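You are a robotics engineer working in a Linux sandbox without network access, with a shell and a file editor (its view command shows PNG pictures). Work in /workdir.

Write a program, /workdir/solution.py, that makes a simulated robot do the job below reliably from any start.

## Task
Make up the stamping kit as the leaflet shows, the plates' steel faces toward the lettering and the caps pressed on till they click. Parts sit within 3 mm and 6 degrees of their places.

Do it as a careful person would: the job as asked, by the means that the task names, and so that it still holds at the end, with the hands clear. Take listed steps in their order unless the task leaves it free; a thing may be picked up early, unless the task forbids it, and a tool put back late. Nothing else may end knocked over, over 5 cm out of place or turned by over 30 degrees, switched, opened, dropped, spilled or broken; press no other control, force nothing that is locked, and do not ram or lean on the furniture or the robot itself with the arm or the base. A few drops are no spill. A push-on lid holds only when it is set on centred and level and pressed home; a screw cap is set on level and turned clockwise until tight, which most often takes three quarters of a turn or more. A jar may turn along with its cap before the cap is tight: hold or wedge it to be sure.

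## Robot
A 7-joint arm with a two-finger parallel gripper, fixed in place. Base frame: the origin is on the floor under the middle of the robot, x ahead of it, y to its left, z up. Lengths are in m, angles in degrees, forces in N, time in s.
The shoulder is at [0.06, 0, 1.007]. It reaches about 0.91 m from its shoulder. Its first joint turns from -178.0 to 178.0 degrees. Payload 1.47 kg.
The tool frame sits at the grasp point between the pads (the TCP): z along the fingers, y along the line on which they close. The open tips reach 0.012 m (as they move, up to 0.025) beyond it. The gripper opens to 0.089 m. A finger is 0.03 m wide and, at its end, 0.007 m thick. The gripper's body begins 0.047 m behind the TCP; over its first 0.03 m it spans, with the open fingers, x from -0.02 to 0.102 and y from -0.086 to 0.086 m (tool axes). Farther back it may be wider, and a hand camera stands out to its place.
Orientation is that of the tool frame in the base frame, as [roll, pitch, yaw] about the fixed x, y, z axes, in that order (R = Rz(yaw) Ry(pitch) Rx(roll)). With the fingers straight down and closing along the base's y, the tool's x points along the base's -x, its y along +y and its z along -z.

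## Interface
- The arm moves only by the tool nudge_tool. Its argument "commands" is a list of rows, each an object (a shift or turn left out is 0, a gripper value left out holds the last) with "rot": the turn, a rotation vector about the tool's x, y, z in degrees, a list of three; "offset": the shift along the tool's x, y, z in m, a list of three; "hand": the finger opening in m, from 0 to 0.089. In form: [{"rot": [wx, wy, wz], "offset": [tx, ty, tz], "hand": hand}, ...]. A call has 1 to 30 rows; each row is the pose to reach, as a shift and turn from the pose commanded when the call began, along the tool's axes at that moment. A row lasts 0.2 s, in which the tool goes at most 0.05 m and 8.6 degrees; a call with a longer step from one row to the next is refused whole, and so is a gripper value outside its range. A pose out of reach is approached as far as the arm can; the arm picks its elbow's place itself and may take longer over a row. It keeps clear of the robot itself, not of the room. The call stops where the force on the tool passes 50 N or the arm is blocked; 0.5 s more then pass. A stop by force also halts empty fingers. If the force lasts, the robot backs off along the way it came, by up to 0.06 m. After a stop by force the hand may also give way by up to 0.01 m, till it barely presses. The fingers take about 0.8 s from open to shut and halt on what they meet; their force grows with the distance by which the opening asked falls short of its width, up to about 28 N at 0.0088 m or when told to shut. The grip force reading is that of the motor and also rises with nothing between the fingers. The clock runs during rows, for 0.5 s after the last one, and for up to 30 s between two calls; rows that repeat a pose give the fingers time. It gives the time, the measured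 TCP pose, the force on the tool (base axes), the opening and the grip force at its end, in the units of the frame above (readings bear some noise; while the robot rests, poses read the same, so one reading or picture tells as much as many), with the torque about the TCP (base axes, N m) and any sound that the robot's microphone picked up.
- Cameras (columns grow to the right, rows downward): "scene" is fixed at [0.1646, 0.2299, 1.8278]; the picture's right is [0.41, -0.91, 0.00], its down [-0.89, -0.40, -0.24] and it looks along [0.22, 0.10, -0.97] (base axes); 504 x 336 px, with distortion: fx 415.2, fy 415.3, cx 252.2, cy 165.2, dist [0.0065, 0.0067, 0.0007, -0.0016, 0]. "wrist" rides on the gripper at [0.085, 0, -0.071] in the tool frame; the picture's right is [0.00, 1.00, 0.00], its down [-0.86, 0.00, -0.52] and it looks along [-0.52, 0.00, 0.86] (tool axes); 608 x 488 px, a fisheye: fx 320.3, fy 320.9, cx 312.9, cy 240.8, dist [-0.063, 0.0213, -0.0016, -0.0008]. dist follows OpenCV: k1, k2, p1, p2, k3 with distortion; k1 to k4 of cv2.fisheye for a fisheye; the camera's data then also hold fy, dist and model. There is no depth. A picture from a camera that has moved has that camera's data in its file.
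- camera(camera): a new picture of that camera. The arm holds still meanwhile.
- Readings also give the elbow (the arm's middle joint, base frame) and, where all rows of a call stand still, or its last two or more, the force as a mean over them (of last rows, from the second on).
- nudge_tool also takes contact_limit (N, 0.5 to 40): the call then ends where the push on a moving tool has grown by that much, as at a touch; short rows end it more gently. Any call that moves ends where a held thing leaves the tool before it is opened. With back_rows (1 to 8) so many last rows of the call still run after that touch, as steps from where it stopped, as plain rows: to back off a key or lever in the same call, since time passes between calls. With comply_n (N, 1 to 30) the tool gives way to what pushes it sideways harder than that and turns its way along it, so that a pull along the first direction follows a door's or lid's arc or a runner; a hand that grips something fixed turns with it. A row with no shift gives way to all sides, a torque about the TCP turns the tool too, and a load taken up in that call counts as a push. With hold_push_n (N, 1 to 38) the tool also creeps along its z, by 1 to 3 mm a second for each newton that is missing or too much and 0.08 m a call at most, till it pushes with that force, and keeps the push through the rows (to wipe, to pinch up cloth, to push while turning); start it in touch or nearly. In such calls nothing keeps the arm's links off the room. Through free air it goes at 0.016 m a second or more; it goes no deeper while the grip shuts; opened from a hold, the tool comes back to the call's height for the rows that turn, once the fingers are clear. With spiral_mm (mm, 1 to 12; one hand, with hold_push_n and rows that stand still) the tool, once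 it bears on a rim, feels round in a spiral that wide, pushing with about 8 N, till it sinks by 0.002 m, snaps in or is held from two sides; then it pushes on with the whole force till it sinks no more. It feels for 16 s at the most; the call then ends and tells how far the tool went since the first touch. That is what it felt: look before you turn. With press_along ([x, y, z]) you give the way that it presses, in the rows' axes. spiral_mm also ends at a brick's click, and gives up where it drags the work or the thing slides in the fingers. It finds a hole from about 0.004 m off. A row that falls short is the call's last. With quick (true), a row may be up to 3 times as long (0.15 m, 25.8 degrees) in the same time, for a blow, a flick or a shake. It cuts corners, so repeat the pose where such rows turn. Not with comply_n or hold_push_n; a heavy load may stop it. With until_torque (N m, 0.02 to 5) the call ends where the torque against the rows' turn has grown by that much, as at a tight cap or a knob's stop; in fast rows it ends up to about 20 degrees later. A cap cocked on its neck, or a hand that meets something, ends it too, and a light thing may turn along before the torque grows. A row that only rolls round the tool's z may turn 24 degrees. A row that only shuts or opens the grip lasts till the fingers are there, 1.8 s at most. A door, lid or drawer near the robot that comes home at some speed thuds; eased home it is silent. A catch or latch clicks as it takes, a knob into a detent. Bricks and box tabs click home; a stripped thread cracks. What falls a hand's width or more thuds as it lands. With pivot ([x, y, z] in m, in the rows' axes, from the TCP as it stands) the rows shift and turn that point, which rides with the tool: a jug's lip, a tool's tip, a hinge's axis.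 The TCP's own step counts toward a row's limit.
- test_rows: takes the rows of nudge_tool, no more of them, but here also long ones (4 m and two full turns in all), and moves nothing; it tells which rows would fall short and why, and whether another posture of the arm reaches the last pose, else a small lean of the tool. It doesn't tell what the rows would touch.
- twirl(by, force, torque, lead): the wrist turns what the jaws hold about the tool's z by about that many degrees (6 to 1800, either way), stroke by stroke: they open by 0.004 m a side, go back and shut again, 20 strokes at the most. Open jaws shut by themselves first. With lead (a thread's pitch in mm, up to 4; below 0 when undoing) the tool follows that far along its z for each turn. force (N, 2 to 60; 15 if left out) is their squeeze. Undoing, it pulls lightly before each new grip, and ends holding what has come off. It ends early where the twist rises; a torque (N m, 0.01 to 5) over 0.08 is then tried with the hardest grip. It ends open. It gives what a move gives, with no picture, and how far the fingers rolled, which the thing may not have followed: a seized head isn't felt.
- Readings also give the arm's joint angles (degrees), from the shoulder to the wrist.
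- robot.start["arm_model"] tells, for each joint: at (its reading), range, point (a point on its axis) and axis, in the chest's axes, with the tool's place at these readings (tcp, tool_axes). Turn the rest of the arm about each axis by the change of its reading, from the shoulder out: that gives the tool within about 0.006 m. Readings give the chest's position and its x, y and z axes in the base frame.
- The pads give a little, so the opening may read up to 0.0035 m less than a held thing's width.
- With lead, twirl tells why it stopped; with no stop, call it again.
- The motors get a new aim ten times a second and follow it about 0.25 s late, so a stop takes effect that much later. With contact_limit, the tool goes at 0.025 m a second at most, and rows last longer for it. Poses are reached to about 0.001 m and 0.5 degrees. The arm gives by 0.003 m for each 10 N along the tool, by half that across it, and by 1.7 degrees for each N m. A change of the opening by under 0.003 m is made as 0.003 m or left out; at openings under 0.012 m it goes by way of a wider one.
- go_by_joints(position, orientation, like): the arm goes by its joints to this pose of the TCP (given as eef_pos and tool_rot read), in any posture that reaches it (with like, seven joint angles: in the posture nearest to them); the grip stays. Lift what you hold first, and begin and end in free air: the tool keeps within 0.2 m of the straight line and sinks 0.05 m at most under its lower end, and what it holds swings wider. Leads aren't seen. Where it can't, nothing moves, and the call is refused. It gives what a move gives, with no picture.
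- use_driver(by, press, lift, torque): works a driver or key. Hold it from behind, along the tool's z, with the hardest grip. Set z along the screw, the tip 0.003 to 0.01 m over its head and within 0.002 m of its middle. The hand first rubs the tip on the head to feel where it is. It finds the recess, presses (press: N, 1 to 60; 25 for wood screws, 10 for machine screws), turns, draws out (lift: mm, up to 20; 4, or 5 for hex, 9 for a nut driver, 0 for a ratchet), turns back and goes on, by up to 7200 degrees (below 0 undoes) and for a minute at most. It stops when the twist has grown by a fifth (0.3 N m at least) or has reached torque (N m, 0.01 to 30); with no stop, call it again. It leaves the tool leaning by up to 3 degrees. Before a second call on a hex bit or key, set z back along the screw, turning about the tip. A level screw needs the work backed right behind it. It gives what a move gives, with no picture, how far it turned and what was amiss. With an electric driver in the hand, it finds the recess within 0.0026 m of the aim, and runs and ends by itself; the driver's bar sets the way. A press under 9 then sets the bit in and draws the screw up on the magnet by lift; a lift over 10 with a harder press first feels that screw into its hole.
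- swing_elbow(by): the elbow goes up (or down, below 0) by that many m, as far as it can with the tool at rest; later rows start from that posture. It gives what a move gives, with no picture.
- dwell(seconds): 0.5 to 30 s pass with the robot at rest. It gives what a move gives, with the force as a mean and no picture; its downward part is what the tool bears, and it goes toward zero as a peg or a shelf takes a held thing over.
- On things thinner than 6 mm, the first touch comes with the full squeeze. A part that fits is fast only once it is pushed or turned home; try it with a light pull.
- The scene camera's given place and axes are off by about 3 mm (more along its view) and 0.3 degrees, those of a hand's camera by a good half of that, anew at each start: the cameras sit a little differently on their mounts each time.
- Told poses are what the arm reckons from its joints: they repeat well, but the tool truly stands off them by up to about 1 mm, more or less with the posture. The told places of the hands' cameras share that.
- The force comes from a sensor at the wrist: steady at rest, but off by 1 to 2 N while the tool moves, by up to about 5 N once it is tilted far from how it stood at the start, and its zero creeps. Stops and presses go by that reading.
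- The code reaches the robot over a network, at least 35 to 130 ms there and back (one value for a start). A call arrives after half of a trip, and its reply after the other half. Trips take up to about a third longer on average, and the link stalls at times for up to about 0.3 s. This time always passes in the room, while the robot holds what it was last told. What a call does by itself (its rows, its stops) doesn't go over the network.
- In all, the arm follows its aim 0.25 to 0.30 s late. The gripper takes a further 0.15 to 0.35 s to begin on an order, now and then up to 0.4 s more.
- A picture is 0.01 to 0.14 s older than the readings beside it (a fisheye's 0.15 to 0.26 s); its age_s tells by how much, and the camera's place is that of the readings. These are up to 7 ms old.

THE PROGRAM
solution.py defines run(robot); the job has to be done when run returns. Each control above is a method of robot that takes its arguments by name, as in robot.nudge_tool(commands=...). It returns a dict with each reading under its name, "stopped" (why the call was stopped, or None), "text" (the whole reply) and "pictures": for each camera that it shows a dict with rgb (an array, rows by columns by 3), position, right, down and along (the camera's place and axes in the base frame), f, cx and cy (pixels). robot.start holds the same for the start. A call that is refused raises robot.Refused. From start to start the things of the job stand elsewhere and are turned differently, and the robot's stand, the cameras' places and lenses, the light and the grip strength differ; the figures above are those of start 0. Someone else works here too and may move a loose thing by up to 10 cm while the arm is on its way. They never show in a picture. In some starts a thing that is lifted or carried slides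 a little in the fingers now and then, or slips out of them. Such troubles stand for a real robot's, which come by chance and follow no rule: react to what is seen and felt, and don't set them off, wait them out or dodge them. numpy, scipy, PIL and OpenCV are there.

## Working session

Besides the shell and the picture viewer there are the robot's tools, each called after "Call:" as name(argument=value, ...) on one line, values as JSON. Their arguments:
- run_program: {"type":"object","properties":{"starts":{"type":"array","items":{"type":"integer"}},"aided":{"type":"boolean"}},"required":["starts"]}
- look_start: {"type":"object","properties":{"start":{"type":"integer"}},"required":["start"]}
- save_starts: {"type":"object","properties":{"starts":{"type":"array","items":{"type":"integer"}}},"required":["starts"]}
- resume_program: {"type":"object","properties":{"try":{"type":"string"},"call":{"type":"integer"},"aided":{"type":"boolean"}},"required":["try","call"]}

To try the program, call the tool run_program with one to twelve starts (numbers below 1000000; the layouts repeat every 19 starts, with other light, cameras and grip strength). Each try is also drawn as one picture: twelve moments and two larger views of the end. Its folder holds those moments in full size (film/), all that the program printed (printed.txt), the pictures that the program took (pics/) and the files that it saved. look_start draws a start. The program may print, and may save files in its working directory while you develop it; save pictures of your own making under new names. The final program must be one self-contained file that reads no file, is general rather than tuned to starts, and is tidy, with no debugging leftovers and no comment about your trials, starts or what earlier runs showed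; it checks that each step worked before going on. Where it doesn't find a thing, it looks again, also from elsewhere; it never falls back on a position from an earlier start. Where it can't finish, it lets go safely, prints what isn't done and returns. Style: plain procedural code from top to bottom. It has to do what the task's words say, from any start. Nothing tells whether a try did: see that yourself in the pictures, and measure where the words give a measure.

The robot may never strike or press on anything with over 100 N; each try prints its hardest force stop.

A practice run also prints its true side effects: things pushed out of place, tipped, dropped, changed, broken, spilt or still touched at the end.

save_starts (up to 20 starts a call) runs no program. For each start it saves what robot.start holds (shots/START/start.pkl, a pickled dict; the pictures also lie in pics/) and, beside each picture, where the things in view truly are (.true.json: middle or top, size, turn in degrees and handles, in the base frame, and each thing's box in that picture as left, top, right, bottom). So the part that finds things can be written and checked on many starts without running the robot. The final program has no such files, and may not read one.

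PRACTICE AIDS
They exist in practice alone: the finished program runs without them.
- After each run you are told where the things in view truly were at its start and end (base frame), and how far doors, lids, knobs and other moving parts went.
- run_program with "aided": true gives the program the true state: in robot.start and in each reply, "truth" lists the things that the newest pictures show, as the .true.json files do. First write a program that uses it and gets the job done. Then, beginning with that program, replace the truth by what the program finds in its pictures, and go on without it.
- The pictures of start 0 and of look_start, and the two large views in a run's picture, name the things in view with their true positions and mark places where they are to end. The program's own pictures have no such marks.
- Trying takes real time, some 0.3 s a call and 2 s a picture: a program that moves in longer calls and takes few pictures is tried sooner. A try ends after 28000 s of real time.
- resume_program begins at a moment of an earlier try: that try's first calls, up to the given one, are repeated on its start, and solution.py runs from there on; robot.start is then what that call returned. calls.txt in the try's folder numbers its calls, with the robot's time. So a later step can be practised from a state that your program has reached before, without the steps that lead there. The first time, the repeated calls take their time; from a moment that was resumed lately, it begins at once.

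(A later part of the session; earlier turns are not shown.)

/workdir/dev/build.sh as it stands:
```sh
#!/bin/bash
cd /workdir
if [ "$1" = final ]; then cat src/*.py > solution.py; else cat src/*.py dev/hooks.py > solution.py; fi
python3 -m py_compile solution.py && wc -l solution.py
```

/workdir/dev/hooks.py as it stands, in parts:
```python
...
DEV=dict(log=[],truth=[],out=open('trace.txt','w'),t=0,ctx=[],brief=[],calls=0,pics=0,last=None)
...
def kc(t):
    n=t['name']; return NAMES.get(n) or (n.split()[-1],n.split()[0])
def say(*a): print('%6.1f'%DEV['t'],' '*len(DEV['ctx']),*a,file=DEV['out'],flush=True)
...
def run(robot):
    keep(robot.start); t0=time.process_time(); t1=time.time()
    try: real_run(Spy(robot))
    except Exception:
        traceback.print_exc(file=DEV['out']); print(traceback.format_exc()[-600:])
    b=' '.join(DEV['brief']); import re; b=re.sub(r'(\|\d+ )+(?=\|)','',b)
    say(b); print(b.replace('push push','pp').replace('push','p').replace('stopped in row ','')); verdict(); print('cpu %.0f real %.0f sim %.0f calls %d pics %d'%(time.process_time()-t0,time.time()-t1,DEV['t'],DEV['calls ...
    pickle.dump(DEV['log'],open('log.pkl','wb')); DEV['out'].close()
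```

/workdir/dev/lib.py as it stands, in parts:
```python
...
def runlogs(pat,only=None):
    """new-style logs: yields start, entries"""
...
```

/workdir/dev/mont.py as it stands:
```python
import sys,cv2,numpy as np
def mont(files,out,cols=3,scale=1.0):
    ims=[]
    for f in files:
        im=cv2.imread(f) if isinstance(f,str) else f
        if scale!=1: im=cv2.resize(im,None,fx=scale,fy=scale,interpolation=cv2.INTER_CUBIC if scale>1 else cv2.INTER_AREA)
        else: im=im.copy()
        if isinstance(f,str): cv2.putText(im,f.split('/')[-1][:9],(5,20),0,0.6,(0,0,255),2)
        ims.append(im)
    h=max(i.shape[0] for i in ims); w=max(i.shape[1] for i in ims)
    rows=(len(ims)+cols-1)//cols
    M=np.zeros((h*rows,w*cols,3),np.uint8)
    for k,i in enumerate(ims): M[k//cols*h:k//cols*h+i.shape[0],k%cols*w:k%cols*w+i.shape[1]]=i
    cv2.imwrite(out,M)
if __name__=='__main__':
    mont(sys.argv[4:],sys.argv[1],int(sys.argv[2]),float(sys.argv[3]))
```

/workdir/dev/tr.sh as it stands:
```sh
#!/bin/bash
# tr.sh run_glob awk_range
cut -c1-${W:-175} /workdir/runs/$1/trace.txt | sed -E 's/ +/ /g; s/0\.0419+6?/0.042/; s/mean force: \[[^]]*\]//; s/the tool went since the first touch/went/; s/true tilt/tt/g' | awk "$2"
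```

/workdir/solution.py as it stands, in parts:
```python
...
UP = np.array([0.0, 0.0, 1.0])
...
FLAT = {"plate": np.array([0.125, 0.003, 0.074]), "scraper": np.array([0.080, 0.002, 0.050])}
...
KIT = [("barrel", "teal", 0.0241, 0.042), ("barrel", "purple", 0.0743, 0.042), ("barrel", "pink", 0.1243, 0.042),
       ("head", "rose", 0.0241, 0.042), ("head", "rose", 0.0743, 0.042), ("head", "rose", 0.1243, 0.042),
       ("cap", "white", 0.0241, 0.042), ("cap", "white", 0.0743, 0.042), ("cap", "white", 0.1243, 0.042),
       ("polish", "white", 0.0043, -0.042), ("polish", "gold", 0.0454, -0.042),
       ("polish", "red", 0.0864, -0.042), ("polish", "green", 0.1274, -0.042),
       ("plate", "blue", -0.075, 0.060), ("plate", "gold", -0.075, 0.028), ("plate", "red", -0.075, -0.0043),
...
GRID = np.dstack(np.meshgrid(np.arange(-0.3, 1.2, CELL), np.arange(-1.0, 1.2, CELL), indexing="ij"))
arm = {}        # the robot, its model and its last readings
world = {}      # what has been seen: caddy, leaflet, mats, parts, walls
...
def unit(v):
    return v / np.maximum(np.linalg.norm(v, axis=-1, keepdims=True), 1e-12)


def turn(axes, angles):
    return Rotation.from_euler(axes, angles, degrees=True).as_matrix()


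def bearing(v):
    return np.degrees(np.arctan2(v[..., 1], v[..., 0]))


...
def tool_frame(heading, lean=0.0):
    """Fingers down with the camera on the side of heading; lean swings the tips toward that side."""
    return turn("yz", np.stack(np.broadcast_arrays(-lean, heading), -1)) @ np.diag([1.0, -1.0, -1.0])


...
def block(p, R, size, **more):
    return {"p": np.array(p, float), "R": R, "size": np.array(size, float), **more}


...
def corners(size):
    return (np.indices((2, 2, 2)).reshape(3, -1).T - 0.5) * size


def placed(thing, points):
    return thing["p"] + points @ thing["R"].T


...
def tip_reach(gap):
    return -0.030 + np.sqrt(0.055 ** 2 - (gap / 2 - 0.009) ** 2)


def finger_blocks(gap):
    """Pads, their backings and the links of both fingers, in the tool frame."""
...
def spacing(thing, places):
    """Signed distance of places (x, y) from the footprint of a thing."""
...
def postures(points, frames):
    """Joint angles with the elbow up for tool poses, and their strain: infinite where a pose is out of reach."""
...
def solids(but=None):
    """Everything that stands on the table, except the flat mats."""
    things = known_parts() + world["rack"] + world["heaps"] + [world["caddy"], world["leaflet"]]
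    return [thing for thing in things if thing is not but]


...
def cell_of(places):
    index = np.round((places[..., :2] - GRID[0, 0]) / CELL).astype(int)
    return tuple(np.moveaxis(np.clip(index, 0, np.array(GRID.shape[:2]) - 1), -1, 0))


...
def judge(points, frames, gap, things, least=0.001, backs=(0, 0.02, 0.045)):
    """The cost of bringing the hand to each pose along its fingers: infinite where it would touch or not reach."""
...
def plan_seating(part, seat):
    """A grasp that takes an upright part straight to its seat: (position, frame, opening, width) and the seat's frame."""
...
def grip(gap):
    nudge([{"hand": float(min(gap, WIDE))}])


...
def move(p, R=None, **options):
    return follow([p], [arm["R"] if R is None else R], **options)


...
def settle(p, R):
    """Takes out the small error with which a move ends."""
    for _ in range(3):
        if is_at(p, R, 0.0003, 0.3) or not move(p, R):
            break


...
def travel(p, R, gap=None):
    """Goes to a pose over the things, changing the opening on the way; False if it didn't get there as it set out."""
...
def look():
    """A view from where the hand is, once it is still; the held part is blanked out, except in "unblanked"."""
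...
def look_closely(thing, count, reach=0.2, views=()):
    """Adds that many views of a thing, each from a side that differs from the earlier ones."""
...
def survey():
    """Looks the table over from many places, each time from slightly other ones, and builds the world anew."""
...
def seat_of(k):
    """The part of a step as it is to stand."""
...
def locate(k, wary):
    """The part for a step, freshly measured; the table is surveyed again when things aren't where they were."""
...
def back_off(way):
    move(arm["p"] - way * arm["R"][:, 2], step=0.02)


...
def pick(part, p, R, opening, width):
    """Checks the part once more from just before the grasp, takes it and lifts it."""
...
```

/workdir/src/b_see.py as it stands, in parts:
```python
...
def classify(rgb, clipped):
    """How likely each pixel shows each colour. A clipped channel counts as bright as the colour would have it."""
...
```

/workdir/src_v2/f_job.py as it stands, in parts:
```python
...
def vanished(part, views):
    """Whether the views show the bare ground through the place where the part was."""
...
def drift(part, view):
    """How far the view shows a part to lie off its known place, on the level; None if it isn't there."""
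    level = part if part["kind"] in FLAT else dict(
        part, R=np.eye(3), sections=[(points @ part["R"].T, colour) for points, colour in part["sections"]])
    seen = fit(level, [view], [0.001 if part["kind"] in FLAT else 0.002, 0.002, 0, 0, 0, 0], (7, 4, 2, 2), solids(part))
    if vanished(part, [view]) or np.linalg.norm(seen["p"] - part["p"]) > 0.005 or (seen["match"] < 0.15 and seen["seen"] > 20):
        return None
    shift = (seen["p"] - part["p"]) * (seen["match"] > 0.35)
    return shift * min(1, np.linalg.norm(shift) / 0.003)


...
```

```bash
cd /workdir && W=170 dev/tr.sh 015_start91 '/=== step 15/,/=== step 16/'; W=170 dev/tr.sh 015_start93 '/=== step 14/,/final 0/' | cut -c1-170; grep -h "final 1[3-6]" runs/015_start{77,82,91,93}/trace.txt
```

```text
1151.5 === step 15 ('plate', 'red') call 637
1169.5 examine True red plate [0.316 0.592 0.785] tilt 0 m 0.83 n 128 | err [ 1.2 0.1 -0.3] tt 0 dyaw -1
1169.5 plan_seating 1.6 ('head -44 tilt 0', 0.018, 'head 32 tilt 0')
1184.0 drift [ 0. 0.1 -0. ]
1193.3 pick True gap 0.0027 red plate [0.317 0.593 0.825] tilt 1 m 0.83 n 128 | err [ 1.7 -0.9 0.3] tt 1 dyaw -0
1200.5 aim True caddy m 0.55 err [0.1 1.5 0.4] dyaw 0.1 held red plate [0.400 0.276 0.834] tilt 0 m 0.83 n 128 | err [ 0.2 1.3 -0.5] tt 0 dyaw -0
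1211.5 call 665 {'contact_limit': 2.5} z 0.8360 F [0.1, -0.1, -0.1] touch
1214.3 insert True
1215.5 confirm None
1227.9 examine True red plate [0.393 0.290 0.791] tilt 4 m 0.69 n 129 | err [ 1.2 -0.1 0.1] tt 4 dyaw 1
1227.9 plan_seating 7.3 ('head 33 tilt 4', 0.012, 'head 32 tilt 0')
1236.4 drift [-0.1 -0.1 0. ]
1245.6 pick True gap 0.0027 red plate [0.393 0.289 0.831] tilt 5 m 0.69 n 129 | err [ 0.5 1.1 -0.2] tt 4 dyaw -0
1248.4 aim True caddy m 0.54 err [0.2 1.6 0.4] dyaw 0.2 held red plate [0.401 0.277 0.834] tilt 0 m 0.69 n 129 | err [ 0.8 1.2 -0.4] tt 0 dyaw 0
1259.4 call 695 {'contact_limit': 2.5} z 0.8371 F [0.3, -0.6, 0.5] touch
1262.3 insert True
1263.5 confirm None
1287.2 examine True red plate [0.393 0.290 0.791] tilt 6 m 0.72 n 193 | err [ 1.2 -0.1 0.1] tt 5 dyaw 0
1287.2 plan_seating 8.5 ('head 32 tilt 6', 0.012, 'head 32 tilt 0')
1298.4 drift [-0.7 -0.2 -0. ]
1307.4 pick True gap 0.0027 red plate [0.393 0.290 0.831] tilt 6 m 0.72 n 193 | err [ 0.6 0.6 -0.3] tt 6 dyaw 0
1310.2 aim True caddy m 0.54 err [0.4 1.4 0.4] dyaw 0.1 held red plate [0.401 0.277 0.835] tilt 0 m 0.72 n 193 | err [ 0.2 1.5 -0.1] tt 1 dyaw 0
1321.1 call 730 {'contact_limit': 2.5} z 0.8368 F [-0.3, -0.2, 0.6] touch
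1323.8 insert True
1325.0 confirm red plate [0.393 0.287 0.791] tilt 0 m 0.89 n 65 | err [-0.7 -0.7 -0.4] tt 0 dyaw 0
1325.0 === step 16 ('scraper', 'orange') call 734
1076.8 === step 14 ('plate', 'gold') call 586
1096.8 examine True gold plate [0.382 0.651 0.785] tilt 0 m 0.75 n 127 | err [-0.4 -0.4 0.4] tt 0 dyaw -0
1096.8 plan_seating 7.5 ('head 135 tilt 8', 0.018, 'head 132 tilt 8')
1111.4 drift [ 0.9 -0.8 0. ]
1120.4 pick True gap 0.0027 gold plate [0.382 0.650 0.826] tilt 0 m 0.75 n 127 | err [-0.2 -0.3 -0.7] tt 0 dyaw 0
1125.8 aim True caddy m 0.73 err [-0.2 0.3 -0.2] dyaw 0.4 held gold plate [0.519 0.480 0.836] tilt 0 m 0.75 n 127 | err [-1. 0.3 -0.5] tt 0 dyaw 0
1135.0 call 614 {'contact_limit': 2.5} z 0.8514 F [0.3, -0.9, 0.7] touch
1137.4 call 615 {'hold_push_n': 4.5} z 0.8432 F [0.4, -0.5, 0.5] 
1139.7 call 616 {'hold_push_n': 4.5} z 0.8369 F [-0.3, -0.5, 3.6] 
1142.4 insert True
1143.5 confirm gold plate [0.511 0.474 0.791] tilt 0 m 0.91 n 97 | err [1.5 0.2 0.2] tt 0 dyaw 0
1143.5 === step 15 ('plate', 'red') call 620
1160.5 examine True red plate [0.357 0.626 0.785] tilt 1 m 0.85 n 129 | err [-0.6 0.3 0.3] tt 0 dyaw -0
1160.5 plan_seating 1.5 ('head 135 tilt 1', 0.018, 'head 132 tilt 0')
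1169.3 drift [ 0.2 0.1 -0. ]
1178.7 pick True gap 0.0027 red plate [0.358 0.627 0.826] tilt 1 m 0.85 n 129 | err [ 0.4 -0.2 -0.2] tt 1 dyaw -0
1183.4 aim True caddy m 0.62 err [-0.9 0.3 -0.2] dyaw 0.4 held red plate [0.495 0.459 0.835] tilt 0 m 0.85 n 129 | err [0.4 0.2 0. ] tt 1 dyaw 0
1194.5 call 647 {'contact_limit': 2.5} z 0.8357 F [0.5, -0.2, 1.1] touch
1197.1 insert True
1198.3 confirm None
1211.0 examine True red plate [0.488 0.452 0.791] tilt 3 m 0.75 n 126 | err [0.2 0. 0.3] tt 3 dyaw 0
1211.0 === step 16 ('scraper', 'orange') call 658
1225.7 examine True orange scraper [0.310 0.579 0.773] tilt 0 m 0.93 n 80 | err [-0.3 0.6 0.2] tt 0 dyaw 0
1225.7 plan_seating 2.2 ('head 135 tilt 0', 0.017, 'head 132 tilt 0')
1232.1 drift [ 0. -0. 0.]
1241.1 pick True gap 0.0021 orange scraper [0.309 0.578 0.812] tilt 0 m 0.93 n 80 | err [-0.4 0.1 -0.5] tt 0 dyaw -0
1245.0 aim True caddy m 0.55 err [-0.5 0.2 -0.2] dyaw 0.1 held orange scraper [0.454 0.442 0.824] tilt 0 m 0.93 n 80 | err [-0.2 0.2 0.4] tt 0 dyaw 0
1255.1 call 684 {'contact_limit': 2.5} z 0.8199 F [0.5, -0.1, 1.2] touch
1257.4 call 685 {'hold_push_n': 4.5} z 0.8199 F [-0.4, -0.6, 4.1] 
1260.1 insert True
1261.2 confirm orange scraper [0.445 0.435 0.779] tilt 0 m 0.96 n 39 | err [ 0.4 -0.4 0.2] tt 0 dyaw 0
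1280.8 inspect 16
1280.8 === step 15 ('plate', 'red') call 699
1297.9 examine True red plate [0.488 0.452 0.792] tilt 4 m 0.86 n 126 | err [-0.4 0.3 1. ] tt 3 dyaw 0
1297.9 plan_seating 6.3 ('head 132 tilt 4', 0.012, 'head 132 tilt 0')
1304.1 drift [-0. 0.2 -0. ]
1313.0 pick True gap 0.0027 red plate [0.488 0.452 0.833] tilt 4 m 0.86 n 126 | err [ 0.5 0.4 -0.7] tt 4 dyaw -0
1317.3 aim True caddy m 0.56 err [-0.8 0.1 -0.2] dyaw 0.3 held red plate [0.494 0.460 0.835] tilt 0 m 0.86 n 126 | err [ 0.3 -0.3 -1.1] tt 0 dyaw -0
1328.4 call 725 {'contact_limit': 2.5} z 0.8377 F [0.7, 0.1, 1.3] touch
1331.6 insert True
1332.7 confirm red plate [0.487 0.450 0.791] tilt 0 m 0.78 n 97 | err [ 1.1 -0.6 0.2] tt 0 dyaw 0
1338.0 S17 |0 push |10 stage |11 stage stage |14 push push |15 noconfirm |16 push REDO |15
1338.0 final 0 barrel [0.6 0.4 0. ] 0 0
1826.0  final 13 plate [ 0.9 -1.2  0. ] 0 0.0
1826.0  final 14 plate [-0.5 -0.5  0. ] 0 0.0
1826.0  final 15 plate [-0.  -0.4  0. ] 0 0.0
1826.0  final 16 scraper [-0.4 -0.6  0. ] 0 0.0
1266.1  final 13 plate [-0.1 -0.4  0. ] 0 1.0
1266.1  final 14 plate [ 0.1 -1.   0. ] 0 1.0
1266.1  final 15 plate [ 0.7 -0.5  0. ] 0 1.0
1266.1  final 16 scraper [ 1.1 -0.1  0. ] 0 0.0
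1420.8  final 13 plate [-0.3 -1.2  0. ] 0 0.0
1420.8  final 14 plate [ 0.4 -0.2  0. ] 0 0.0
1420.8  final 15 plate [-0.  -0.7  0. ] 0 0.0
1420.8  final 16 scraper [ 0.6 -0.2  0. ] 0 0.0
1338.0  final 13 plate [0.3 0.5 0. ] 0 0.0
1338.0  final 14 plate [-0.8 -0.1  0. ] 0 0.0
1338.0  final 15 plate [ 0.9 -0.3  0. ] 0 0.0
1338.0  final 16 scraper [0.3 0.8 0. ] 0 0.0
```

```bash
cd /workdir && for f in runs/01[1-5]_*/trace.txt; do awk -v f=$(basename $(dirname $f)) '/=== step/{s=$4" "$5 $6} / pick /{t=$1; w=$3} /the hel/&&/ call /{print f, s, $1, "lastpick",t,w, $0}' $f | sed -E 's/ +/ /g' | cut -c1-200; done; ls -d runs/01[1-5]_*/log.pkl | wc -l
```

```text
012_start18 3 ('head','rose') 320.6 lastpick 285.9 False 320.6 call 184 {} z 0.8243 F [-0.3, 0.0, -0.4] stopped in row 5: the held thing left the tool; the commanded pose is now the measured one
013_start79 5 ('head','rose') 341.7 lastpick 339.9 True 341.7 call 213 {} z 0.8524 F [-0.1, -0.1, 0.1] stopped in row 7: the held thing left the tool; the commanded pose is now the measured one
013_start79 14 ('plate','gold') 1309.9 lastpick 1088.9 True 1309.9 call 833 {} z 0.8560 F [0.1, -0.8, 0.5] stopped in row 1: the held thing left the tool; the commanded pose is now the measured one
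013_start79 15 ('plate','red') 1424.2 lastpick 1422.7 True 1424.2 call 898 {} z 0.9571 F [0.1, -1.4, 0.4] thud heard: thud stopped in row 5: the held thing left the tool; the commanded pose is now the
013_start80 1 ('barrel','purple') 177.0 lastpick 174.2 True 177.0 call 105 {} z 0.8598 F [0.0, -0.3, 0.1] stopped in row 11: the held thing left the tool; the commanded pose is now the measured one
015_start77 16 ('scraper','orange') 1635.5 lastpick 1575.2 True 1635.5 call 822 {} z 0.8456 F [-1.3, 0.0, 0.5] stopped in row 5: the held thing left the tool; the commanded pose is now the measured on
015_start91 14 ('plate','gold') 1029.9 lastpick 972.8 True 1029.9 call 575 {} z 0.8652 F [0.1, -0.5, -0.2] stopped in row 5: the held thing left the tool; the commanded pose is now the measured one
21
```

```bash
cd /workdir && cat > dev/exp_drop.py <<'E'

# ---- experiment: drop a flat on its way
RNG=np.random.default_rng(int(time.time()*1e3)%100000)
DROP=dict(step=int(RNG.choice([13,14,15,16])),rows=int(RNG.integers(2,9)),armed=False,done=False)
ONLY=list(range(13,DROP['step']+1))
real_step=do_step
def do_step(k):
    DROP['armed']=k==DROP['step']
    return real_step(k) if k in ONLY else True
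real_nudge=nudge
def nudge(rows,**o):
    if DROP['armed'] and not DROP['done'] and arm['held'] and 'insert' in DEV['ctx'] and len(rows)>DROP['rows']:
        DROP['done']=True; n=DROP['rows']
        rows=rows[:n-1]+[dict(r,hand=0.012) for r in rows[n-1:n+2]]
        real_nudge(rows); say('DROPPED',DROP,arm['p']*1e3); real_nudge([{'hand':0.0}]); real_nudge([{}]*10); arm['stopped']='dropped'
        if STOP_AFTER_DROP:
            survey(); name=KIT[DROP['step']][:2]
            t=[t for t in DEV['truth'] if kc(t)==name][0]; print(name,DROP['rows'],t['centre'],t['tilt'],t['yaw'])
            look_closely(block(t['centre'],np.eye(3),[.05,.05,.02]),3,.22)
            raise SystemError('end')
        return
    real_nudge(rows,**o)
STOP_AFTER_DROP=True
E
python3 - <<'E'
s=open('/workdir/src/f_job.py').read()
old='''    if vanished(part, [view]) or np.linalg.norm(seen["p"] - part["p"]) > 0.005 or (seen["match"] < 0.15 and seen["seen"] > 20):
        return None
'''
new='''    least = 0.45 if vanished(part, [view]) else 0.15 * (seen["seen"] > 20)
    if seen["match"] < least or np.linalg.norm(seen["p"] - part["p"]) > 0.005:
        return None
'''
assert old in s
open('/workdir/src/f_job.py','w').write(s.replace(old,new))
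E
sed -i 's/print(traceback.format_exc()\[-600:\])/"SystemError" in traceback.format_exc() or print(traceback.format_exc()[-600:])/' dev/hooks.py
dev/build.sh && cat dev/exp_drop.py >> solution.py
```

```text
1518 solution.py
```

Call:
run_program(starts=[0,8,9,11,12,14], aided=true)

```text
start 0: the program ran to its end; ended at 367 s after 188 calls; force stops 0; side effects: none; picture: runs/018_start0/film.png
truly, at the start (base frame, m): stamping caddy middle [0.467, 0.304, 0.755], turned 50.0 degrees; teal stamper barrel middle [0.741, 0.191, 0.768], turned -139.0 degrees; silicone head middle [0.607, 0.159, 0.761], turned -131.0 degrees; purple stamper barrel middle [0.765, 0.143, 0.768], turned -45.0 degrees; silicone head middle [0.61, 0.029, 0.753], turned -41.0 degrees; pink stamper barrel middle [0.68, 0.228, 0.768], turned -45.0 degrees; silicone head middle [0.677, 0.055, 0.761], turned -45.0 degrees; white mini polish middle [0.432, 0.477, 0.754], turned -140.0 degrees; gold mini polish middle [0.201, 0.709, 0.754], turned 59.0 degrees; red mini polish middle [0.259, 0.486, 0.777], turned -20.0 degrees; green mini polish middle [0.199, 0.501, 0.777], turned -45.0 degrees; blue backed plate middle [0.298, 0.567, 0.785], turned -45.0 degrees; yellow backed plate middle [0.346, 0.615, 0.785], turned -45.0 degrees; red backed plate middle [0.322, 0.591, 0.785], turned -45.0 degrees; plain scraper middle [0.274, 0.543, 0.773], turned -45.0 degrees; stamper cap middle [0.575, 0.086, 0.759], turned 32.0 degrees
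truly, at the end (base frame, m): stamping caddy middle [0.467, 0.304, 0.755], turned 50.0 degrees; teal stamper barrel middle [0.741, 0.191, 0.768], turned -139.0 degrees; silicone head middle [0.607, 0.159, 0.761], turned -131.0 degrees; purple stamper barrel middle [0.765, 0.143, 0.768], turned -45.0 degrees; silicone head middle [0.61, 0.029, 0.753], turned -41.0 degrees; pink stamper barrel middle [0.68, 0.228, 0.768], turned -45.0 degrees; silicone head middle [0.677, 0.055, 0.761], turned -45.0 degrees; white mini polish middle [0.459, 0.496, 0.754], turned 42.0 degrees; gold mini polish middle [0.201, 0.709, 0.754], turned 59.0 degrees; red mini polish middle [0.259, 0.486, 0.777], turned -20.0 degrees; green mini polish middle [0.199, 0.501, 0.777], turned -45.0 degrees; blue backed plate middle [0.373, 0.285, 0.791], turned 50.0 degrees; yellow backed plate middle [0.397, 0.265, 0.791], turned 50.0 degrees; red backed plate middle [0.353, 0.496, 0.771], turned -33.0 degrees; plain scraper middle [0.273, 0.542, 0.773], turned -45.0 degrees; stamper cap middle [0.575, 0.086, 0.759], turned 32.0 degrees
('plate', 'red') 6 [0.353, 0.496, 0.771] 90 -33.0
S17 |15 HEARD(thud) S16
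VERDICT ['15:[148.8 215.  -20. ]/90/-83'] worst 262.3
cpu 49 real 332 sim 367 calls 188 pics 46

start 8: the program ran to its end; ended at 457 s after 255 calls; force stops 0; side effects: none; picture: runs/018_start8/film.png
truly, at the start (base frame, m): stamping caddy middle [0.44, -0.095, 0.755], turned -90.0 degrees; teal stamper barrel middle [0.492, -0.38, 0.768], turned -90.0 degrees; silicone head middle [0.331, -0.287, 0.761], turned 139.0 degrees; purple stamper barrel middle [0.492, -0.44, 0.768], turned -90.0 degrees; silicone head middle [0.266, -0.384, 0.754], turned -100.0 degrees; pink stamper barrel middle [0.492, -0.32, 0.768], turned -90.0 degrees; silicone head middle [0.342, -0.453, 0.761], turned -40.0 degrees; white mini polish middle [0.323, 0.056, 0.769], turned 85.0 degrees; gold mini polish middle [0.405, 0.349, 0.754], turned -16.0 degrees; red mini polish middle [0.389, 0.145, 0.777], turned 97.0 degrees; green mini polish middle [0.34, 0.217, 0.777], turned -90.0 degrees; blue backed plate middle [0.457, 0.194, 0.785], turned -90.0 degrees; yellow backed plate middle [0.525, 0.193, 0.785], turned -90.0 degrees; red backed plate middle [0.491, 0.194, 0.785], turned -90.0 degrees; plain scraper middle [0.423, 0.194, 0.773], turned -90.0 degrees; stamper cap middle [0.43, -0.32, 0.762], turned -90.0 degrees
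truly, at the end (base frame, m): stamping caddy middle [0.44, -0.095, 0.755], turned -90.0 degrees; teal stamper barrel middle [0.492, -0.38, 0.768], turned -90.0 degrees; silicone head middle [0.331, -0.287, 0.761], turned 139.0 degrees; purple stamper barrel middle [0.492, -0.44, 0.768], turned -90.0 degrees; silicone head middle [0.266, -0.384, 0.754], turned -100.0 degrees; pink stamper barrel middle [0.492, -0.32, 0.768], turned -90.0 degrees; silicone head middle [0.342, -0.453, 0.761], turned -40.0 degrees; white mini polish middle [0.323, 0.056, 0.769], turned 85.0 degrees; gold mini polish middle [0.405, 0.349, 0.754], turned -16.0 degrees; red mini polish middle [0.388, 0.145, 0.777], turned 97.0 degrees; green mini polish middle [0.34, 0.217, 0.777], turned -90.0 degrees; blue backed plate middle [0.5, -0.019, 0.791], turned -90.0 degrees; yellow backed plate middle [0.468, -0.02, 0.791], turned -90.0 degrees; red backed plate middle [0.436, -0.02, 0.791], turned -90.0 degrees; plain scraper middle [0.431, 0.097, 0.779], turned -90.0 degrees; stamper cap middle [0.43, -0.32, 0.762], turned -90.0 degrees
('scraper', 'orange') 4 [0.431, 0.097, 0.779] 23 -90.0
S17 |14 SLID[-0. -0.  4.] p |15 STOP(4: the hel) notravel noinsert S17 |16 HEARD(thud) S17
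VERDICT ['16:[-102.    37.6    0. ]/23/0'] worst 108.7
cpu 53 real 413 sim 456 calls 255 pics 60

start 9: the program ran to its end; ended at 379 s after 201 calls; force stops 0; side effects: none; picture: runs/018_start9/film.png
truly, at the start (base frame, m): stamping caddy middle [0.45, 0.264, 0.755], turned 34.0 degrees; teal stamper barrel middle [0.687, 0.15, 0.768], turned -45.0 degrees; silicone head middle [0.495, 0.052, 0.753], turned 35.0 degrees; purple stamper barrel middle [0.73, 0.107, 0.768], turned -45.0 degrees; silicone head middle [0.565, 0.053, 0.761], turned 132.0 degrees; pink stamper barrel middle [0.645, 0.192, 0.768], turned -45.0 degrees; silicone head middle [0.626, 0.028, 0.761], turned -126.0 degrees; white mini polish middle [0.225, 0.466, 0.777], turned 137.0 degrees; gold mini polish middle [0.135, 0.533, 0.777], turned -106.0 degrees; red mini polish middle [0.32, 0.418, 0.769], turned -62.0 degrees; green mini polish middle [0.163, 0.478, 0.777], turned -39.0 degrees; blue backed plate middle [0.255, 0.554, 0.785], turned -39.0 degrees; yellow backed plate middle [0.298, 0.606, 0.785], turned -39.0 degrees; red backed plate middle [0.277, 0.58, 0.785], turned -39.0 degrees; plain scraper middle [0.234, 0.527, 0.773], turned -39.0 degrees; stamper cap middle [0.573, 0.156, 0.762], turned 44.0 degrees
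truly, at the end (base frame, m): stamping caddy middle [0.45, 0.264, 0.755], turned 34.0 degrees; teal stamper barrel middle [0.687, 0.15, 0.768], turned -45.0 degrees; silicone head middle [0.495, 0.052, 0.753], turned 35.0 degrees; purple stamper barrel middle [0.73, 0.107, 0.768], turned -45.0 degrees; silicone head middle [0.565, 0.053, 0.761], turned 132.0 degrees; pink stamper barrel middle [0.645, 0.192, 0.768], turned -45.0 degrees; silicone head middle [0.626, 0.028, 0.761], turned -126.0 degrees; white mini polish middle [0.225, 0.466, 0.777], turned 137.0 degrees; gold mini polish middle [0.135, 0.533, 0.777], turned -106.0 degrees; red mini polish middle [0.32, 0.418, 0.769], turned -62.0 degrees; green mini polish middle [0.163, 0.478, 0.777], turned -39.0 degrees; blue backed plate middle [0.354, 0.271, 0.791], turned 34.0 degrees; yellow backed plate middle [0.373, 0.244, 0.791], turned 34.0 degrees; red backed plate middle [0.392, 0.217, 0.791], turned 34.0 degrees; plain scraper middle [0.273, 0.493, 0.787], turned -30.0 degrees; stamper cap middle [0.573, 0.156, 0.762], turned 44.0 degrees
('scraper', 'orange') 5 [0.273, 0.493, 0.787] 0 -30.0
S17 |16 HEARD(thud) S17
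VERDICT ['16:[ 71.3 335.4   8. ]/0/-64'] worst 343.0
cpu 38 real 332 sim 379 calls 201 pics 45

start 11: the program ran to its end; ended at 196 s after 106 calls; force stops 0; side effects: none; picture: runs/018_start11/film.png
truly, at the start (base frame, m): stamping caddy middle [0.465, -0.096, 0.755], turned -7.0 degrees; teal stamper barrel middle [0.542, -0.43, 0.768], turned -90.0 degrees; silicone head middle [0.415, -0.345, 0.761], turned -136.0 degrees; purple stamper barrel middle [0.57, -0.519, 0.768], turned -74.0 degrees; silicone head middle [0.333, -0.438, 0.753], turned 4.0 degrees; pink stamper barrel middle [0.553, -0.381, 0.768], turned 5.0 degrees; silicone head middle [0.418, -0.49, 0.761], turned -90.0 degrees; white mini polish middle [0.394, 0.057, 0.777], turned -39.0 degrees; gold mini polish middle [0.417, 0.207, 0.777], turned 139.0 degrees; red mini polish middle [0.497, 0.007, 0.754], turned -122.0 degrees; green mini polish middle [0.396, 0.149, 0.777], turned -80.0 degrees; blue backed plate middle [0.515, 0.146, 0.785], turned -80.0 degrees; yellow backed plate middle [0.582, 0.158, 0.785], turned -80.0 degrees; red backed plate middle [0.549, 0.152, 0.785], turned -80.0 degrees; plain scraper middle [0.482, 0.14, 0.773], turned -80.0 degrees; stamper cap middle [0.496, -0.337, 0.762], turned 99.0 degrees
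truly, at the end (base frame, m): stamping caddy middle [0.465, -0.096, 0.755], turned -7.0 degrees; teal stamper barrel middle [0.542, -0.43, 0.768], turned -90.0 degrees; silicone head middle [0.415, -0.345, 0.761], turned -136.0 degrees; purple stamper barrel middle [0.57, -0.519, 0.768], turned -74.0 degrees; silicone head middle [0.333, -0.438, 0.753], turned 4.0 degrees; pink stamper barrel middle [0.553, -0.381, 0.768], turned 5.0 degrees; silicone head middle [0.418, -0.49, 0.761], turned -90.0 degrees; white mini polish middle [0.394, 0.057, 0.777], turned -39.0 degrees; gold mini polish middle [0.417, 0.207, 0.777], turned 139.0 degrees; red mini polish middle [0.497, 0.007, 0.754], turned -122.0 degrees; green mini polish middle [0.396, 0.149, 0.777], turned -80.0 degrees; blue backed plate middle [0.517, 0.147, 0.785], turned -80.0 degrees; yellow backed plate middle [0.582, 0.158, 0.785], turned -80.0 degrees; red backed plate middle [0.549, 0.152, 0.785], turned -80.0 degrees; plain scraper middle [0.482, 0.14, 0.773], turned -80.0 degrees; stamper cap middle [0.496, -0.337, 0.762], turned 99.0 degrees
('plate', 'blue') 2 [0.517, 0.147, 0.785] 3 -80.0
S17 |13 S17
VERDICT ['13:[ 97.  187.5  -6. ]/3/-73'] worst 211.2
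cpu 36 real 174 sim 196 calls 106 pics 30

start 12: the program ran to its end; ended at 339 s after 234 calls; force stops 0; side effects: none; picture: runs/018_start12/film.png
truly, at the start (base frame, m): stamping caddy middle [0.542, 0.182, 0.755], turned 141.0 degrees; teal stamper barrel middle [0.793, 0.044, 0.768], turned -45.0 degrees; silicone head middle [0.665, -0.098, 0.753], turned 141.0 degrees; purple stamper barrel middle [0.85, 0.017, 0.768], turned 118.0 degrees; silicone head middle [0.706, -0.044, 0.761], turned -45.0 degrees; pink stamper barrel middle [0.721, 0.066, 0.768], turned 22.0 degrees; silicone head middle [0.729, -0.114, 0.761], turned -40.0 degrees; white mini polish middle [0.296, 0.31, 0.777], turned 34.0 degrees; gold mini polish middle [0.217, 0.39, 0.777], turned -60.0 degrees; red mini polish middle [0.456, 0.334, 0.769], turned -19.0 degrees; green mini polish middle [0.278, 0.358, 0.777], turned -43.0 degrees; blue backed plate middle [0.375, 0.428, 0.785], turned -43.0 degrees; yellow backed plate middle [0.421, 0.478, 0.785], turned -43.0 degrees; red backed plate middle [0.398, 0.453, 0.785], turned -43.0 degrees; plain scraper middle [0.351, 0.403, 0.773], turned -43.0 degrees; stamper cap middle [0.754, -0.001, 0.762], turned 79.0 degrees
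truly, at the end (base frame, m): stamping caddy middle [0.542, 0.182, 0.755], turned 141.0 degrees; teal stamper barrel middle [0.793, 0.044, 0.768], turned -45.0 degrees; silicone head middle [0.665, -0.098, 0.753], turned 141.0 degrees; purple stamper barrel middle [0.85, 0.017, 0.768], turned 118.0 degrees; silicone head middle [0.706, -0.044, 0.761], turned -45.0 degrees; pink stamper barrel middle [0.721, 0.066, 0.768], turned 22.0 degrees; silicone head middle [0.729, -0.114, 0.761], turned -40.0 degrees; white mini polish middle [0.296, 0.31, 0.777], turned 34.0 degrees; gold mini polish middle [0.217, 0.39, 0.777], turned -60.0 degrees; red mini polish middle [0.456, 0.334, 0.769], turned -19.0 degrees; green mini polish middle [0.278, 0.358, 0.777], turned -43.0 degrees; blue backed plate middle [0.563, 0.088, 0.791], turned 141.0 degrees; yellow backed plate middle [0.421, 0.477, 0.785], turned -43.0 degrees; red backed plate middle [0.398, 0.453, 0.785], turned -43.0 degrees; plain scraper middle [0.351, 0.403, 0.773], turned -43.0 degrees; stamper cap middle [0.754, -0.001, 0.762], turned 79.0 degrees
Not done: teal barrel, purple barrel, pink barrel, rose head, rose head, rose head, white cap, white cap, white cap, white polish, gold polish, red polish, green polish, gold plate, red plate, orange scraper
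S17 |14 p SLID[-1. -0. 12.] p SLID[-1.  0. 13.] p SLID[-1. -0. 13.] p SLID[-1.  1. 12.] pp SLID[-1. -0. 13.] pp p SLID[-1.  1. 13.] p SLID[-1. -0. 13.] p SLID[-1. -1. 13.] p SLID[-0.  1. 12.] p SLID[-1.  0. 12.] p SLID[-1. -0. 13.] p noinsert aside FAILED
VERDICT ['14:[ 354.7 -181.1   -6. ]/0/176', '15:[ 357.5 -115.7   -6. ]/0/176'] worst 398.3
cpu 23 real 416 sim 339 calls 234 pics 33

start 14: the program ran to its end; ended at 255 s after 139 calls; force stops 0; side effects: none; picture: runs/018_start14/film.png
truly, at the start (base frame, m): stamping caddy middle [0.39, 0.355, 0.755], turned -45.0 degrees; teal stamper barrel middle [0.657, 0.181, 0.768], turned -46.0 degrees; silicone head middle [0.484, 0.188, 0.753], turned 47.0 degrees; purple stamper barrel middle [0.698, 0.138, 0.768], turned -46.0 degrees; silicone head middle [0.567, 0.095, 0.761], turned -46.0 degrees; pink stamper barrel middle [0.618, 0.248, 0.768], turned 15.0 degrees; silicone head middle [0.621, 0.062, 0.761], turned 52.0 degrees; white mini polish middle [0.172, 0.48, 0.777], turned 42.0 degrees; gold mini polish middle [0.106, 0.573, 0.777], turned 9.0 degrees; red mini polish middle [0.233, 0.467, 0.777], turned 82.0 degrees; green mini polish middle [0.129, 0.501, 0.777], turned -45.0 degrees; blue backed plate middle [0.228, 0.567, 0.785], turned -45.0 degrees; yellow backed plate middle [0.276, 0.615, 0.785], turned -45.0 degrees; red backed plate middle [0.252, 0.591, 0.785], turned -45.0 degrees; plain scraper middle [0.204, 0.543, 0.773], turned -45.0 degrees; stamper cap middle [0.57, 0.181, 0.762], turned -46.0 degrees
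truly, at the end (base frame, m): stamping caddy middle [0.39, 0.355, 0.755], turned -45.0 degrees; teal stamper barrel middle [0.657, 0.181, 0.768], turned -46.0 degrees; silicone head middle [0.484, 0.188, 0.753], turned 47.0 degrees; purple stamper barrel middle [0.698, 0.138, 0.768], turned -46.0 degrees; silicone head middle [0.567, 0.095, 0.761], turned -46.0 degrees; pink stamper barrel middle [0.618, 0.248, 0.768], turned 15.0 degrees; silicone head middle [0.621, 0.062, 0.761], turned 52.0 degrees; white mini polish middle [0.172, 0.48, 0.777], turned 42.0 degrees; gold mini polish middle [0.106, 0.573, 0.777], turned 9.0 degrees; red mini polish middle [0.233, 0.467, 0.777], turned 82.0 degrees; green mini polish middle [0.129, 0.501, 0.777], turned -45.0 degrees; blue backed plate middle [0.378, 0.45, 0.791], turned -45.0 degrees; yellow backed plate middle [0.273, 0.613, 0.785], turned -45.0 degrees; red backed plate middle [0.252, 0.591, 0.785], turned -45.0 degrees; plain scraper middle [0.204, 0.543, 0.773], turned -45.0 degrees; stamper cap middle [0.57, 0.181, 0.762], turned -46.0 degrees
('plate', 'gold') 3 [0.273, 0.613, 0.785] 6 -45.0
S17 |14 HEARD(thud) S17
VERDICT ['14:[-190.2   71.7   -6. ]/6/0'] worst 203.3
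cpu 34 real 221 sim 255 calls 139 pics 35
```

```bash
cd /workdir && cat > dev/showdrop.py <<'E'
exec(open('/workdir/dev/lib.py').read())
ims=[]
for s,L in runlogs(sys.argv[1],[int(a) for a in sys.argv[2:]]):
    R=[r for c,r in L if c!='world'][-3:]
    ims.append(np.hstack([r['pictures']['wrist']['rgb'][20:380,80:540,::-1] for r in R]))
cv2.imwrite('/tmp/a.png',np.vstack(ims))
E
python3 dev/showdrop.py '018_*' 0 8 9 14; W=150 dev/tr.sh 018_start12 '/=== step 14/,0' | head -14
```

```text
 121.6 === step 14 ('plate', 'gold') call 72
 138.8 examine True gold plate [0.420 0.478 0.785] tilt 0 m 0.85 n 131 | err [-0.5 0.2 0.1] tt 0 dyaw 0
 138.8 plan_seating 3.3 ('head 137 tilt 0', 0.018, 'head -39 tilt 0')
 144.2 drift [ 0.3 -0.2 -0. ]
 151.7 pick True gap 0.003 gold plate [0.421 0.478 0.825] tilt 0 m 0.85 n 131 | err [0. 0.4 0.5] tt 0 dyaw 0
 160.3 aim True caddy m 0.75 err [ 0.2 -0.4 -0. ] dyaw 0.1 held gold plate [0.575 0.104 0.834] tilt 0 m 0.85 n 131 | err [-0.4 -0.3 -0.3] tt
 168.4 call 100 {'contact_limit': 2.5} z 0.8485 F [-0.2, 0.4, 0.5] touch
 170.6 call 101 {'hold_push_n': 4.5} z 0.8485 F [-0.8, 0.6, 3.3] 
 174.4 aim True caddy m 0.70 err [ 0.3 -0.2 -0. ] dyaw 0.1 held gold plate [0.576 0.104 0.834] tilt 0 m 0.85 n 131 | err [ 1.1 0.2 -12.3] true t
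 182.3 call 111 {'contact_limit': 2.5} z 0.8483 F [0.2, 0.4, 0.5] touch
 184.5 call 112 {'hold_push_n': 4.5} z 0.8482 F [-0.2, 1.0, 3.2] 
 188.5 aim True caddy m 0.71 err [ 0.2 -0.4 -0. ] dyaw 0.1 held gold plate [0.576 0.104 0.835] tilt 0 m 0.85 n 131 | err [ 1. -0.1 -13. ] true t
 196.5 call 122 {'contact_limit': 2.5} z 0.8486 F [0.1, 0.6, 0.5] touch
 198.7 call 123 {'hold_push_n': 4.5} z 0.8484 F [-0.7, 1.0, 3.6] 
```

View /tmp/a.png

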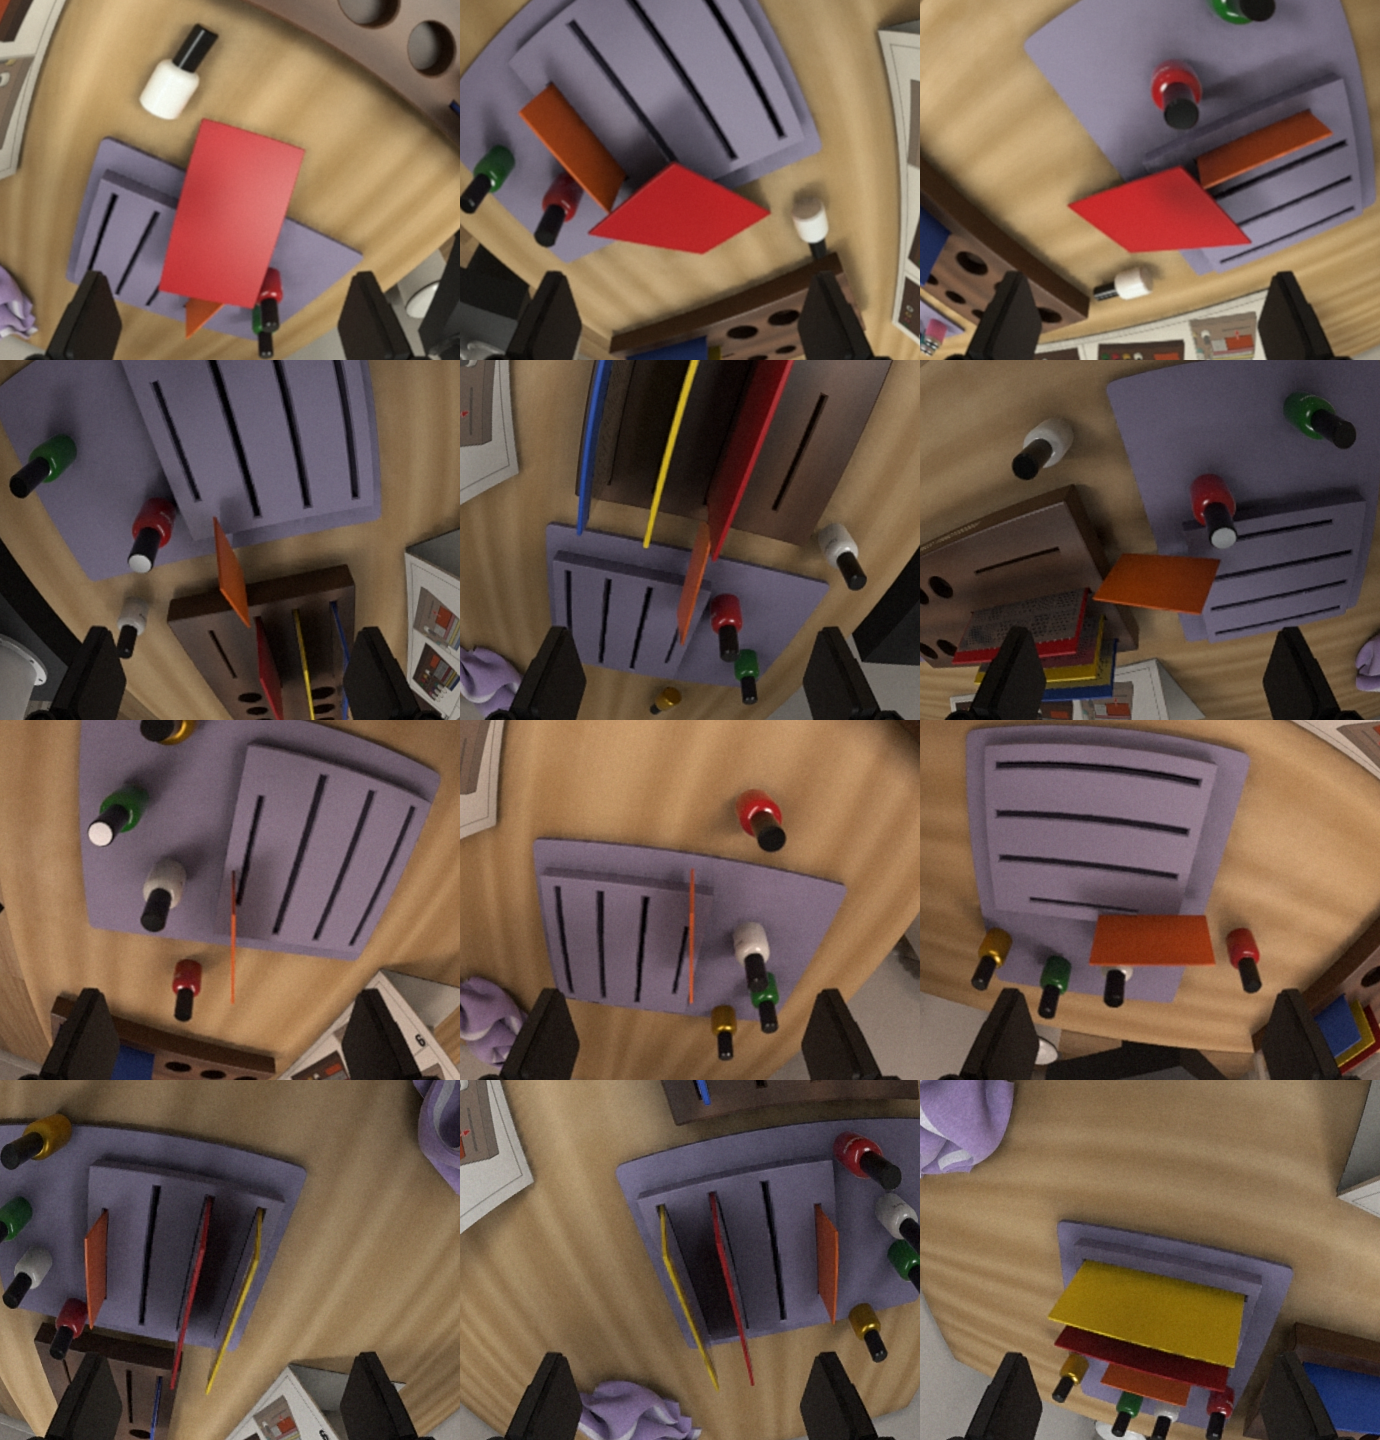

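```bash
cd /workdir
cat > dev/exp_lay.py <<'E'

# ---- experiment: lay flats down, look, and try edge pinches
RNG=np.random.default_rng(int(time.time()*1e3)%100000)
def tr(name): return [t for t in DEV['truth'] if kc(t)==name][0]
def lay(k,where,side):
    part=locate(k,False); cost,grasp,R=plan_seating(part,seat_of(k)); assert pick(part,*grasp)
    c=world['caddy']
    if where=='caddy': spot=placed(c,np.array([-.06,-.035*side,.015])); yaw=bearing(c['R'][:,0])
    else:
        big=dict(part,size=np.array([.1,.1,.01])); places=GRID[::4,::4].reshape(-1,2)
        room=np.min([spacing(t,places) for t in solids()+world['mats']+world['shunned']],0); bare=cv2.blur(world['bare'],(45,45))[cell_of(places)]
        r=np.linalg.norm(places,axis=1); hull=cv2.convexHull(np.float32(np.vstack([placed(t,corners(t['size']))[:,:2] for t in world['mats']+world['heaps']+[c,world['leaflet']]])))
        ins=np.array([cv2.pointPolygonTest(hull,q,True) for q in places.tolist()])
        behind=(places-world['leaflet']['p'][:2])@unit(world['leaflet']['R'][:2,1])>-.15
        sc=np.minimum(room,.085)+np.minimum(ins,0)*.5+.2*bare-abs(r-.55)*.05-behind
        spot=np.r_[places[sc.argmax()],world['table']]; yaw=bearing(spot)+RNG.uniform(-60,60)
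        world['shunned'].append(block(spot,np.eye(3),[.13,.13,.02])); spot=spot-turn('z',yaw)[:,1]*.037*side
    Rp=turn('z',yaw)@turn('x',-25*side); p=spot+Rp[:,2]*part['size'][2]/2+.004*UP; Rt=Rp@arm['held']['R'].T
    if postures((p-Rt@arm['held']['p'])[None],Rt[None])[1][0]==np.inf:
        Rp=Rp@turn('z',180); Rt=Rp@arm['held']['R'].T
    travel(p-Rt@arm['held']['p'],Rt); arm['held']=None; grip(.03); back_off(.06); nudge([{}]*5); world['stale']=False
    look(); t=tr(KIT[k][:2]); print('laid',k,where,t['centre'],t['tilt'],t['yaw'])
    look_closely(block(t['centre'],np.eye(3),[.05,.05,.02]),3,.22)
def pinch(k,lean,along):
    t=tr(KIT[k][:2]); size=FLAT[KIT[k][0]]; w=size[2]; c=np.array(t['centre']); best=None
    if abs(t['tilt']-90)>3: return
    for hd in (t['yaw'],t['yaw']+180):
      for sg in (1,-1):
        R=tool_frame(hd,sg*lean); R2=tool_frame(hd,sg*(lean-90)); d=turn('z',hd)[:,0]
        low=min((placed(b,corners(b['size']))@R.T)[:,2].min() for b in finger_blocks(w+.009)[:1])
        tipc=tip_reach(w)*R[:,2]+(.011*sg*-R[:,0] if lean else 0)*(-1)
        p=c-sg*d*along-tipc*[1,1,0]; p[2]=c[2]-size[1]/2-low
        cost=judge(p[None]+.003*UP,R[None],w+.009,solids())[0]+postures((p*[1,1,0]+.93*UP)[None],R2[None])[1][0]+(sg>0)*3
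        if cost<np.inf and (best is None or cost<best[0]): best=(cost,p,R,R2)
    if best is None: print('no pinch',k,lean); return
    _,p,R,R2=best
    travel(p+.03*UP,R,w+.009); settle(p+.03*UP,R); move(p+.008*UP,R,step=.01); move(p-.006*UP,R,step=.002,contact_limit=2.5); z=arm['p'][2]
    q=np.r_[p[:2],z-(tip_reach(w)-tip_reach(arm['gap']))*R[2,2]]; move(q,R); settle(q,R); grip(0); g=arm['gap']; F=DEV['last']['ft_force']
    move(q+.04*UP,R,step=.005); g1=arm['gap']; look(); t1=tr(KIT[k][:2])
    hp=(c-q)@R; move(q*[1,1,0]+.93*UP,R); move(q*[1,1,0]+.93*UP,R2); look(); t2=tr(KIT[k][:2]); e=(t2['centre']-arm['p'])@arm['R']-hp
    print('pinch',k,lean,along,'dz %.1f gap %.4f %.4f %.4f Fz %.1f'%((z-p[2])*1e3,g,g1,arm['gap'],F[2]),'lift %.0f'%((t1['centre'][2]-c[2])*1e3),'err',e*1e3)
    move(q*[1,1,0]+.93*UP,R); move(q+.01*UP,R); move(q,R,step=.002,contact_limit=3); grip(w+.012); move(q+.06*UP,R); look()
def make_up_kit():
    lay(13,'table',RNG.choice([1,-1])); lay(14,'caddy',RNG.choice([1,-1])); lay(15,'table',RNG.choice([1,-1])); lay(16,'table',1)
    keepp=list(world['parts']); survey(); world['parts']=keepp
    for k,lean,along in ((14,45,0),(13,30,0),(13,45,.03),(15,45,0),(16,30,0),(16,45,0)): pinch(k,lean,along)
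    raise SystemError('end')
def verdict(): pass
E
dev/build.sh && cat dev/exp_lay.py >> solution.py
```

```text
1518 solution.py
```

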